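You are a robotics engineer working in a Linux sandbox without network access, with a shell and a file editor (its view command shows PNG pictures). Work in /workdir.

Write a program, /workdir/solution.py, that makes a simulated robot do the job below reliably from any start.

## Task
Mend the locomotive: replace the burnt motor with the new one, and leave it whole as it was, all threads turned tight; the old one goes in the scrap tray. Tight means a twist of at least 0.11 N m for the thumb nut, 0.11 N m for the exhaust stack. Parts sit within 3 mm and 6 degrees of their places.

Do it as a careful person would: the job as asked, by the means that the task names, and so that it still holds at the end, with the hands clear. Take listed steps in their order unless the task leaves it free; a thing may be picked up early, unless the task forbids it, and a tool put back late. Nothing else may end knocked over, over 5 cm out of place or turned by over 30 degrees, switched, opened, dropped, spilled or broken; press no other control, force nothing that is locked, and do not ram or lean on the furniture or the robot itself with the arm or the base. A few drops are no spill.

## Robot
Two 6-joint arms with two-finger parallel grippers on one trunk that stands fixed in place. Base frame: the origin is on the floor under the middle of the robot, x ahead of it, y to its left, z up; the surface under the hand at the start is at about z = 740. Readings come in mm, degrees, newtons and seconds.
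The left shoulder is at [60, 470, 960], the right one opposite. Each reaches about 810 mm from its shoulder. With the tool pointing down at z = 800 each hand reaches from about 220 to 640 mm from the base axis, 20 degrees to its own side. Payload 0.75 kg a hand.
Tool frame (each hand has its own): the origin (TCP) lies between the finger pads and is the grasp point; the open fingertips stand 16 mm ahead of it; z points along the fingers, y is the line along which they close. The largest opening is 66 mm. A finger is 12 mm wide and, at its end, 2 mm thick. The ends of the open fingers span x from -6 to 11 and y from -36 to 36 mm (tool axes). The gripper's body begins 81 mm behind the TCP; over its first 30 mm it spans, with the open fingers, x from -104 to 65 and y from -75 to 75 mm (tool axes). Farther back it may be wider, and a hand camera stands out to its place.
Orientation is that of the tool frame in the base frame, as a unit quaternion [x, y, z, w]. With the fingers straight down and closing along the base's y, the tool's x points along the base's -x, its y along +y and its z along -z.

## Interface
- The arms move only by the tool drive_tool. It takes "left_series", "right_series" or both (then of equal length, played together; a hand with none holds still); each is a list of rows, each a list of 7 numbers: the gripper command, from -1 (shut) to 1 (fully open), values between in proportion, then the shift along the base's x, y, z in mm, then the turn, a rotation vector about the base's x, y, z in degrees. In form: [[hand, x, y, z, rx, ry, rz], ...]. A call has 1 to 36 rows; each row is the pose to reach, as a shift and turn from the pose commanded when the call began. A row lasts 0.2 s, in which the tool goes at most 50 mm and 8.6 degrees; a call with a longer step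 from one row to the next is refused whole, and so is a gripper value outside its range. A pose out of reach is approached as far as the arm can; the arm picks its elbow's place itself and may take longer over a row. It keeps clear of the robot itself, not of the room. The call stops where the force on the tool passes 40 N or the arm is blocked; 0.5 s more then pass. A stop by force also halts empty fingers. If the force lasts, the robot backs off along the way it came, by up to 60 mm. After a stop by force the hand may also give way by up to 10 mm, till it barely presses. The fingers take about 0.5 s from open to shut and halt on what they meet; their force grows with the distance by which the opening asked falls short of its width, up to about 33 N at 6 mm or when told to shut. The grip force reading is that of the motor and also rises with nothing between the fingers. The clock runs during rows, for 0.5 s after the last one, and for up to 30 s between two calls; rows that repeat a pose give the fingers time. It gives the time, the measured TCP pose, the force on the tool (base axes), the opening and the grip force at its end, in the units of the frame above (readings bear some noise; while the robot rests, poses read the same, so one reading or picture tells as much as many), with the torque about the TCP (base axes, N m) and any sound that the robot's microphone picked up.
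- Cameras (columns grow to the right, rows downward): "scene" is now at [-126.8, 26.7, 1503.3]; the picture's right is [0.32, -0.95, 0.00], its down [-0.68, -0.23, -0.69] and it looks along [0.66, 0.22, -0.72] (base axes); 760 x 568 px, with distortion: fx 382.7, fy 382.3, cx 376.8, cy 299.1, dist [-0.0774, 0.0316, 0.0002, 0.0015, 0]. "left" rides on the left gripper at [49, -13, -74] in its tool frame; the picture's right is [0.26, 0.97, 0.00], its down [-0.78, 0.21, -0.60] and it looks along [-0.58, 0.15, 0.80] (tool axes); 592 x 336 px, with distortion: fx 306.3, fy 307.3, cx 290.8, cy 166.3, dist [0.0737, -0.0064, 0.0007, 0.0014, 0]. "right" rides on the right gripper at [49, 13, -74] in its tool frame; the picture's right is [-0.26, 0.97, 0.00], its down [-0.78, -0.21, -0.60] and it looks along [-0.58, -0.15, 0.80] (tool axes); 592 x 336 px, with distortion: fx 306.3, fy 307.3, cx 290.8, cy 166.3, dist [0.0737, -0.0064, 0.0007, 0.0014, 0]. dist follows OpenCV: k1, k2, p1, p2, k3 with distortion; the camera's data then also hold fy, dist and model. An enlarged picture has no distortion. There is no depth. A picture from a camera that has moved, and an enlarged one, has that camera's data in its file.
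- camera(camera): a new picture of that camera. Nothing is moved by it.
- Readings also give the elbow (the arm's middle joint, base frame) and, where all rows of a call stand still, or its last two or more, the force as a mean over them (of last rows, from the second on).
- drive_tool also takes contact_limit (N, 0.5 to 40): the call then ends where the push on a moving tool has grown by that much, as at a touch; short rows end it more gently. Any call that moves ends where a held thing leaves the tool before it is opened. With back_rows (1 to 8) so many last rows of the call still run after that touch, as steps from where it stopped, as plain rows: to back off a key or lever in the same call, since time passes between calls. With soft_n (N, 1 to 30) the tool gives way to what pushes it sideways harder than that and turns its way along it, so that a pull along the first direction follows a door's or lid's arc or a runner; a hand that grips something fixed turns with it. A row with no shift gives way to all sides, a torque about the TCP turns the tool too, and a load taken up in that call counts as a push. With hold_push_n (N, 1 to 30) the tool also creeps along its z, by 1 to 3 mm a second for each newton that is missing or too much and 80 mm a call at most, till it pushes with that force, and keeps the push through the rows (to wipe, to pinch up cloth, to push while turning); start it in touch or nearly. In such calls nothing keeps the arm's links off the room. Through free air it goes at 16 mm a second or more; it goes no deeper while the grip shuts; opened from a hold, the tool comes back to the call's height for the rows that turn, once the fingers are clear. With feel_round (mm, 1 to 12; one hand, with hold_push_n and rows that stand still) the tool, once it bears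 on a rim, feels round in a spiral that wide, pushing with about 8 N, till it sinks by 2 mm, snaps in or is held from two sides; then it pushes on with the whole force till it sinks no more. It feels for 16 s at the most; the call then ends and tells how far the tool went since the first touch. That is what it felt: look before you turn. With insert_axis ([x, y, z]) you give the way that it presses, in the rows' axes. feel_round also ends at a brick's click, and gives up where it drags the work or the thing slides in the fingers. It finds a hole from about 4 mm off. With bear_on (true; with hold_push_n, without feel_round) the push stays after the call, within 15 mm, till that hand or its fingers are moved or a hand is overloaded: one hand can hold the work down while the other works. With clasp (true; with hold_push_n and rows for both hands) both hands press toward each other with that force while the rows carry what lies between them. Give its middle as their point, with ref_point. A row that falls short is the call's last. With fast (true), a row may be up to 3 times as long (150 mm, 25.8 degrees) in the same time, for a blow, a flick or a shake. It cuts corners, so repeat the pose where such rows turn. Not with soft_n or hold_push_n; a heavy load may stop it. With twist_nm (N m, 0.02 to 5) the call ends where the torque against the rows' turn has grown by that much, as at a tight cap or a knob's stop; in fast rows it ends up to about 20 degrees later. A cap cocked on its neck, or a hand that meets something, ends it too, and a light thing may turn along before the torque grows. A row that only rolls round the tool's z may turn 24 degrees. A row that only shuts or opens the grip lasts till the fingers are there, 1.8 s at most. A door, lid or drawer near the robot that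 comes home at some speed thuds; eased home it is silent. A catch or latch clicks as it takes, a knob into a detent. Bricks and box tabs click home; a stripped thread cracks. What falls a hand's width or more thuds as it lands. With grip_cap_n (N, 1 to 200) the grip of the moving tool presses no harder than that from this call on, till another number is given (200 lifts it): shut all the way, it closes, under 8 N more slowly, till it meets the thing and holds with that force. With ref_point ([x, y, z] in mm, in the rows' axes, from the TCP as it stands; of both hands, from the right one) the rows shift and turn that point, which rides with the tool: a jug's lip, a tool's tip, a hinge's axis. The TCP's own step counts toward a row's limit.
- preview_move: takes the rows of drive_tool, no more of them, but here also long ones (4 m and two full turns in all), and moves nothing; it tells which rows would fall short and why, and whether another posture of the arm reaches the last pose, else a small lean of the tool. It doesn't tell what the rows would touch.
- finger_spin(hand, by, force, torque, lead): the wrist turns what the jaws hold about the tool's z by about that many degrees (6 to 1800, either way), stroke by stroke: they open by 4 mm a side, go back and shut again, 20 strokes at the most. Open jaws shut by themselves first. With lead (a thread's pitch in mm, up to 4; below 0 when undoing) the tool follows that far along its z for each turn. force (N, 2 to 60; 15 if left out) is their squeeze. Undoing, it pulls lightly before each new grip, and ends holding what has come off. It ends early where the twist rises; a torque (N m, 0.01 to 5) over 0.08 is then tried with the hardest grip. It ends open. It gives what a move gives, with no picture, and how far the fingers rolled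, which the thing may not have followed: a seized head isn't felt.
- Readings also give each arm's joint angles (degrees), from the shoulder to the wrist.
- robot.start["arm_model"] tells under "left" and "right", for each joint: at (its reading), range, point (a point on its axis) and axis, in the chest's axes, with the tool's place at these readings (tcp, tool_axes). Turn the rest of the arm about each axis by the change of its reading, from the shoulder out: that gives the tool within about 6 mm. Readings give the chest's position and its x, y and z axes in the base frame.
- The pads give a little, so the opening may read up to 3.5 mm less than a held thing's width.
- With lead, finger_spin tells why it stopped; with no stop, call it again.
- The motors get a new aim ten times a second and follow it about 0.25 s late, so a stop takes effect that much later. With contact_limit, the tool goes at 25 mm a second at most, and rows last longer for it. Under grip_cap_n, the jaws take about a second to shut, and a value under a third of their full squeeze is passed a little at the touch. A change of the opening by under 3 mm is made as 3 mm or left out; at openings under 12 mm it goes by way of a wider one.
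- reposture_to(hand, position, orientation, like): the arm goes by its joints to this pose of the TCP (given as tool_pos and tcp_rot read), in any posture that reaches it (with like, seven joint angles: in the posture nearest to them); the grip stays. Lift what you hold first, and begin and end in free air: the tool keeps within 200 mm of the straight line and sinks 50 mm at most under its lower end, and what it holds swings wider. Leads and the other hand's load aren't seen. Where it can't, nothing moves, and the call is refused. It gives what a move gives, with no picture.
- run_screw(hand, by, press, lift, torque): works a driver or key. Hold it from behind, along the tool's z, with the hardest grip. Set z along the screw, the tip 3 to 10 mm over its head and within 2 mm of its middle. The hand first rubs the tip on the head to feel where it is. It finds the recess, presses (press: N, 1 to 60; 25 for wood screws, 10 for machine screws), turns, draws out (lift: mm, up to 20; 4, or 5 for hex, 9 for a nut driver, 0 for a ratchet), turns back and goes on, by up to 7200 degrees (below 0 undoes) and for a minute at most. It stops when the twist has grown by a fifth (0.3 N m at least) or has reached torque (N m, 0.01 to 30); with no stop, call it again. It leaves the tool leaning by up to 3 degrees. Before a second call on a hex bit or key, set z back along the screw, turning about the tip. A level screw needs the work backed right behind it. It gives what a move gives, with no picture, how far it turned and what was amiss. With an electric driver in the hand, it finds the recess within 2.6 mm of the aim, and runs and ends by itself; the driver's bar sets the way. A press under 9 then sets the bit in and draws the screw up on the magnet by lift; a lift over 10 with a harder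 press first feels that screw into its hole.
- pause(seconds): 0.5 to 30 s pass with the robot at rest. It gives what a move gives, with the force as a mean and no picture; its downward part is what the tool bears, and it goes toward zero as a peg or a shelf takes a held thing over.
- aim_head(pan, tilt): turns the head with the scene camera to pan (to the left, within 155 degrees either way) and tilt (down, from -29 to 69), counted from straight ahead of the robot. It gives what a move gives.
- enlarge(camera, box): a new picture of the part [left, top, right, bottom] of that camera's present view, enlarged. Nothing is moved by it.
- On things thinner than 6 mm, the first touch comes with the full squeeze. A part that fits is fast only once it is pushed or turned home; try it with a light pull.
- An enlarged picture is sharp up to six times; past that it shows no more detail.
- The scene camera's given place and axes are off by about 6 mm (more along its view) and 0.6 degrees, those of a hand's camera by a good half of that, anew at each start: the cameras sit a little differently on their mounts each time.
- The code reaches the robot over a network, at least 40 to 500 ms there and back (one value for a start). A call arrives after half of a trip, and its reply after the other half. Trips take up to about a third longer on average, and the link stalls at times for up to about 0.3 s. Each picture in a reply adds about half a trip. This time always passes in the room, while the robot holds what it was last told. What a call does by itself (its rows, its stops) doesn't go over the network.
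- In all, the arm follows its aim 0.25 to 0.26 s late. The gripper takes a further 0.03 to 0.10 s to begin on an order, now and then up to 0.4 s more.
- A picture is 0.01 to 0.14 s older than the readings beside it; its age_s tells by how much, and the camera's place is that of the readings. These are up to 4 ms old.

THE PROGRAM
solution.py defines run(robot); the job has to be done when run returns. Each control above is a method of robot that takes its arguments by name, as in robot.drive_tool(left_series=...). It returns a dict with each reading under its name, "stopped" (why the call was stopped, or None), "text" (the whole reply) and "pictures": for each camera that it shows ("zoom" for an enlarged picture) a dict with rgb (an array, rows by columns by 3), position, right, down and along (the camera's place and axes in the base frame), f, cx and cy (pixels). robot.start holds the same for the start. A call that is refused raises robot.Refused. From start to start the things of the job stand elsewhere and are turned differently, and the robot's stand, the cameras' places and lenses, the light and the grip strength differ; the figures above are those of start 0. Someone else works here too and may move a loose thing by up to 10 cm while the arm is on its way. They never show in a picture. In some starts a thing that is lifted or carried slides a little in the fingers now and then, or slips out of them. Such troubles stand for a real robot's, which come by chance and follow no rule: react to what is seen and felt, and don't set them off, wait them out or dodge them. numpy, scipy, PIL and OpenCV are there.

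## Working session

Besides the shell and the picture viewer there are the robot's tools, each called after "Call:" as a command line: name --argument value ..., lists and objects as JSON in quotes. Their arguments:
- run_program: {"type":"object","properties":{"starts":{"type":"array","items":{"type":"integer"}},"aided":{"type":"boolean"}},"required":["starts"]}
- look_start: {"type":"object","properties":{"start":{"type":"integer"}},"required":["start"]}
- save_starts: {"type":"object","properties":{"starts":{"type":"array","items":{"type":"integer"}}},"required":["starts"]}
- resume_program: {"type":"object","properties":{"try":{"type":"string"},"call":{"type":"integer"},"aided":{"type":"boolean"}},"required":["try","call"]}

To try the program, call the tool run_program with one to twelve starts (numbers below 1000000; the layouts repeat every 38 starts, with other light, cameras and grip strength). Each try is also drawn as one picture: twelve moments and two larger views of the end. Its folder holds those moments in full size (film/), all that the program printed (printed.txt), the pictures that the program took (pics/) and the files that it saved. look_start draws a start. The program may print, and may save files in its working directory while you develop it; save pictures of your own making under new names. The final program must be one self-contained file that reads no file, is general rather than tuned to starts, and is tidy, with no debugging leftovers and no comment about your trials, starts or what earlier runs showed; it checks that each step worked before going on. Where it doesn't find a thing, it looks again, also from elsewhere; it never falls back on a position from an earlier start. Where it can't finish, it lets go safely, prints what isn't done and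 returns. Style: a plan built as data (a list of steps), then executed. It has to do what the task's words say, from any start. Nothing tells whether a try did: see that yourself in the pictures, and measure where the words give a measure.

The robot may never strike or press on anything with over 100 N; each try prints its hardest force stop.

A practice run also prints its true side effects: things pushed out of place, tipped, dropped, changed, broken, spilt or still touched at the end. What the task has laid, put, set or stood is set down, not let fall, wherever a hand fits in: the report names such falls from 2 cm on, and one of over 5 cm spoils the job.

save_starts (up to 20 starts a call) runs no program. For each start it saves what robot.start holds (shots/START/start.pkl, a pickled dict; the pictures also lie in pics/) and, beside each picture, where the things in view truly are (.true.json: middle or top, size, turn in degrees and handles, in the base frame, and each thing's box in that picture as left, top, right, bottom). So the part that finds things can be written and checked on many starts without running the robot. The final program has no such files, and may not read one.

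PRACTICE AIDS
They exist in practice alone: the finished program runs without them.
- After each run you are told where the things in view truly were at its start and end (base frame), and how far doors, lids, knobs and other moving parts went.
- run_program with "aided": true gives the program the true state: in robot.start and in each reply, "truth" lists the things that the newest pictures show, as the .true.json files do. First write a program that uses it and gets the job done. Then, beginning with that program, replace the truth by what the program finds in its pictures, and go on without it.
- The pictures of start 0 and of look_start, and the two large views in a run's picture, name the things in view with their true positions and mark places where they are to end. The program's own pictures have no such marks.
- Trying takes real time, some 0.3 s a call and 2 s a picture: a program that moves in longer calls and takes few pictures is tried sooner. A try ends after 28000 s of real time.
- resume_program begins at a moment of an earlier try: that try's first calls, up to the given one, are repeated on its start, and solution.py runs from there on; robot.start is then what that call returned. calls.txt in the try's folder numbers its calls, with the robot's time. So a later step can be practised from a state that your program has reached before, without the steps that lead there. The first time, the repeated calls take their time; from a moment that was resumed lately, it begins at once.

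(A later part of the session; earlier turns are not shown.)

View /tmp/ends.png

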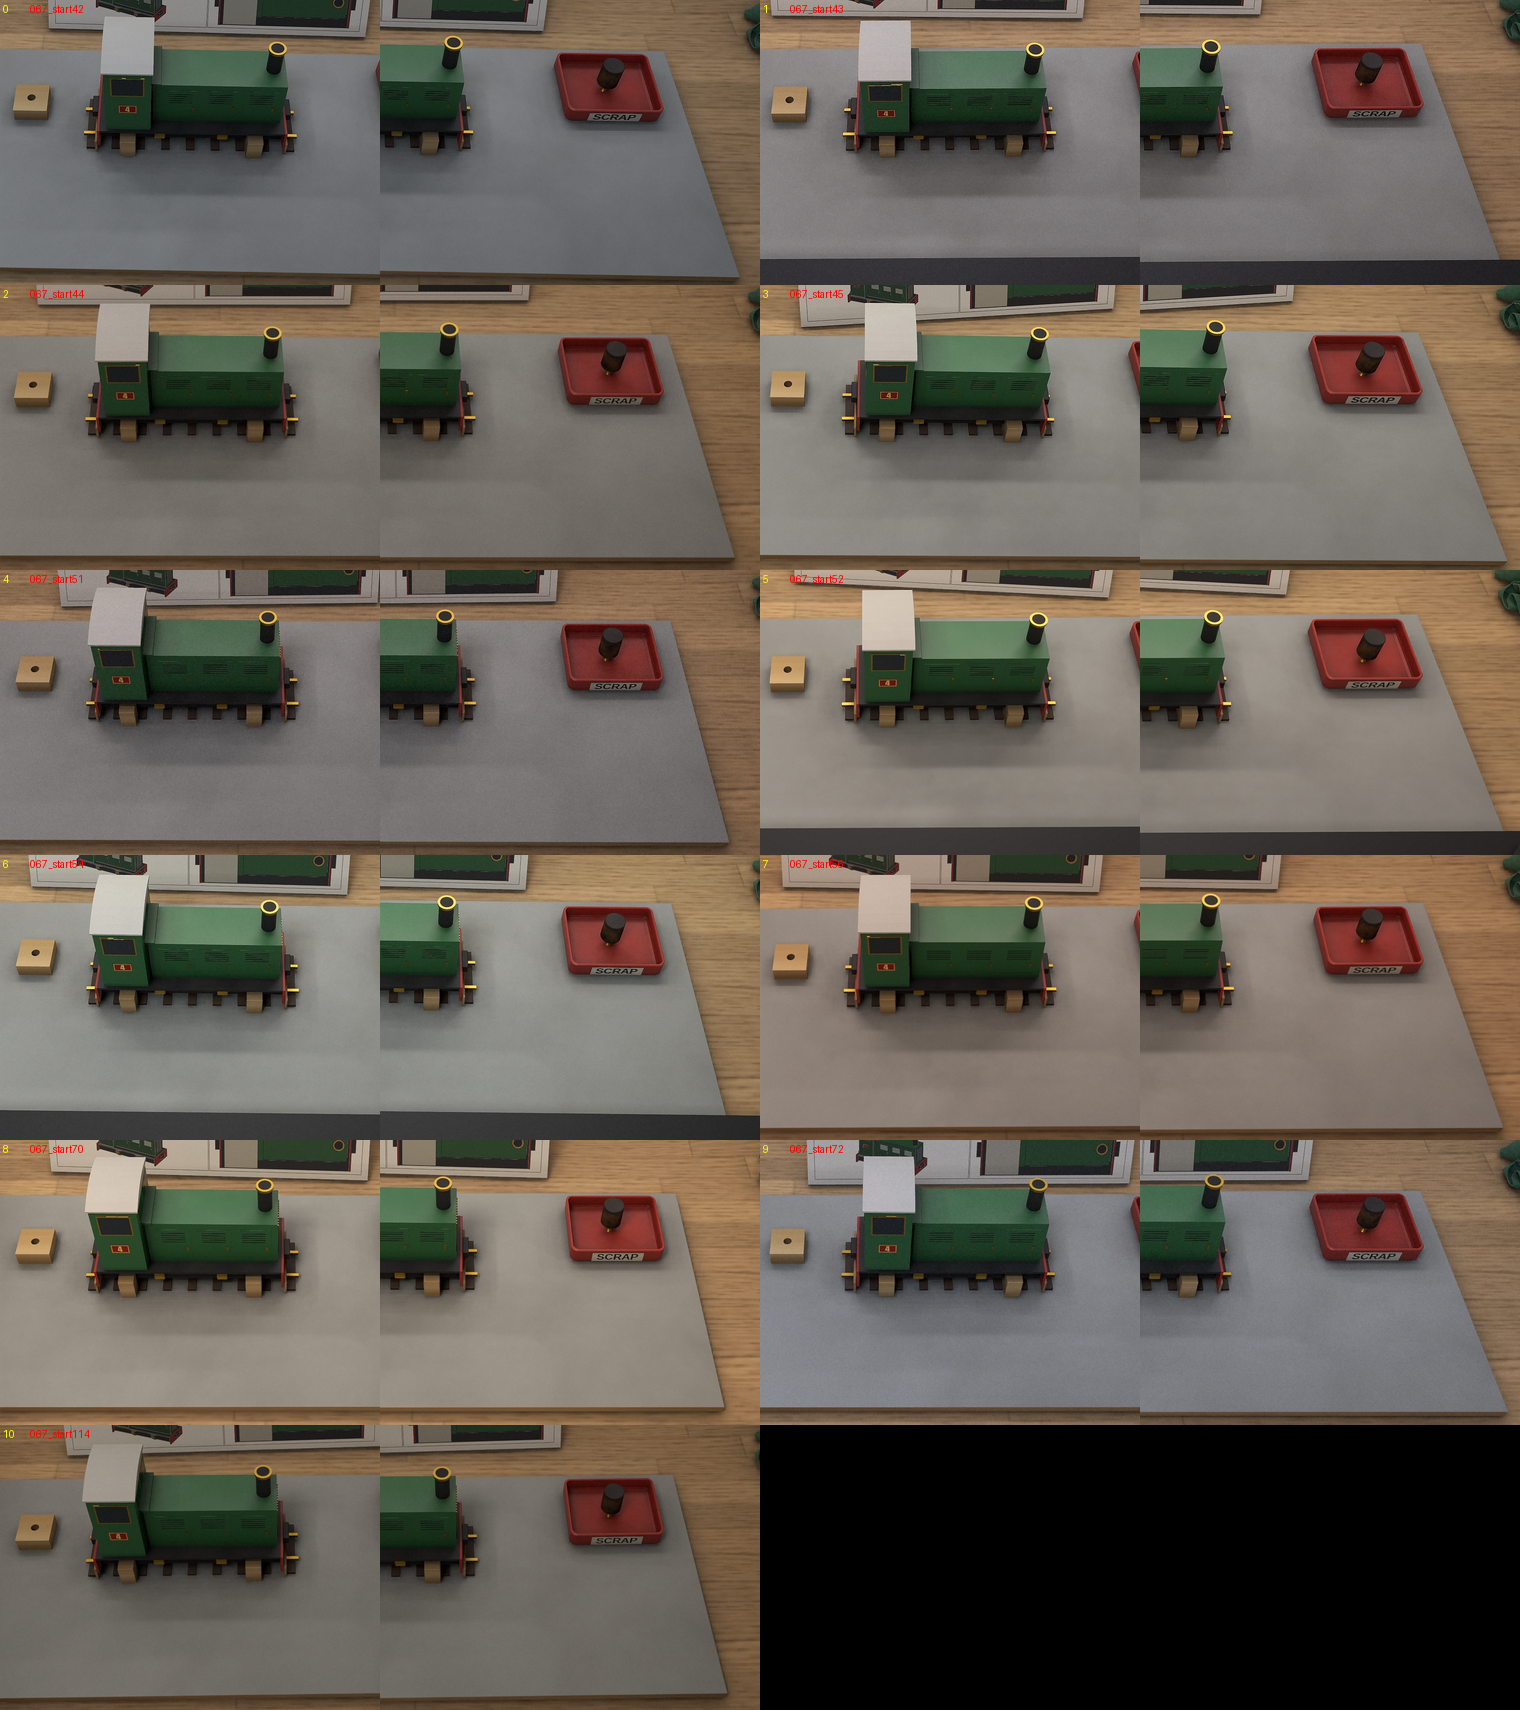

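```bash
cd /workdir; python -m py_compile solution.py && echo compiles; grep -nE "^(import|from) " solution.py; echo ---; grep -nEi "truth|open\(|imwrite|np\.load|pickle|\.save\(|debug|start [0-9]+|trial|earlier run" solution.py; echo "--- (end of leftover search)"; for d in $(ls -d */067_start* 067_start* 2>/dev/null); do echo "== $d"; grep -Ei "N m|replaced|not done|slip|not where" $d/printed.txt; done
```

```text
compiles
7:import copy
8:import functools
9:import itertools
10:import math
11:from dataclasses import dataclass
13:import cv2
14:import numpy as np
15:from scipy.spatial import ConvexHull
16:from scipy.spatial.transform import Rotation
---
--- (end of leftover search)
== runs/067_start114
Trouble with the front nut: the front nut is not where it was.
The front nut took a twist of 0.34 N m.
The rear nut took a twist of 0.22 N m.
The stack took a twist of 0.23 N m.
The motor is replaced and the locomotive is whole again.
== runs/067_start42
The front nut took a twist of 0.30 N m.
The rear nut took a twist of 0.23 N m.
The stack took a twist of 0.29 N m.
The motor is replaced and the locomotive is whole again.
== runs/067_start43
The front nut took a twist of 0.26 N m.
The rear nut took a twist of 0.25 N m.
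The stack took a twist of 0.19 N m.
The motor is replaced and the locomotive is whole again.
== runs/067_start44
The front nut took a twist of 0.25 N m.
The rear nut took a twist of 0.22 N m.
The stack took a twist of 0.33 N m.
The motor is replaced and the locomotive is whole again.
== runs/067_start45
The front nut took a twist of 0.23 N m.
The rear nut took a twist of 0.16 N m.
The stack took a twist of 0.20 N m.
The motor is replaced and the locomotive is whole again.
== runs/067_start51
Trouble with the ballast: the ballast is not where it was.
The front nut took a twist of 0.27 N m.
The rear nut took a twist of 0.25 N m.
The stack took a twist of 0.29 N m.
The motor is replaced and the locomotive is whole again.
== runs/067_start52
Trouble with the ballast: the ballast is not where it was.
Trouble with the ballast: the ballast is not where it was.
The front nut took a twist of 0.26 N m.
The rear nut took a twist of 0.27 N m.
The stack took a twist of 0.23 N m.
The motor is replaced and the locomotive is whole again.
== runs/067_start54
The front nut took a twist of 0.36 N m.
The rear nut took a twist of 0.34 N m.
The stack took a twist of 0.24 N m.
The motor is replaced and the locomotive is whole again.
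== runs/067_start56
The front nut took a twist of 0.23 N m.
The rear nut took a twist of 0.22 N m.
The stack took a twist of 0.21 N m.
The motor is replaced and the locomotive is whole again.
== runs/067_start70
The front nut took a twist of 0.29 N m.
The rear nut took a twist of 0.22 N m.
The stack took a twist of 0.27 N m.
The motor is replaced and the locomotive is whole again.
== runs/067_start72
The front nut took a twist of 0.28 N m.
The rear nut took a twist of 0.21 N m.
The stack took a twist of 0.26 N m.
The motor is replaced and the locomotive is whole again.
```

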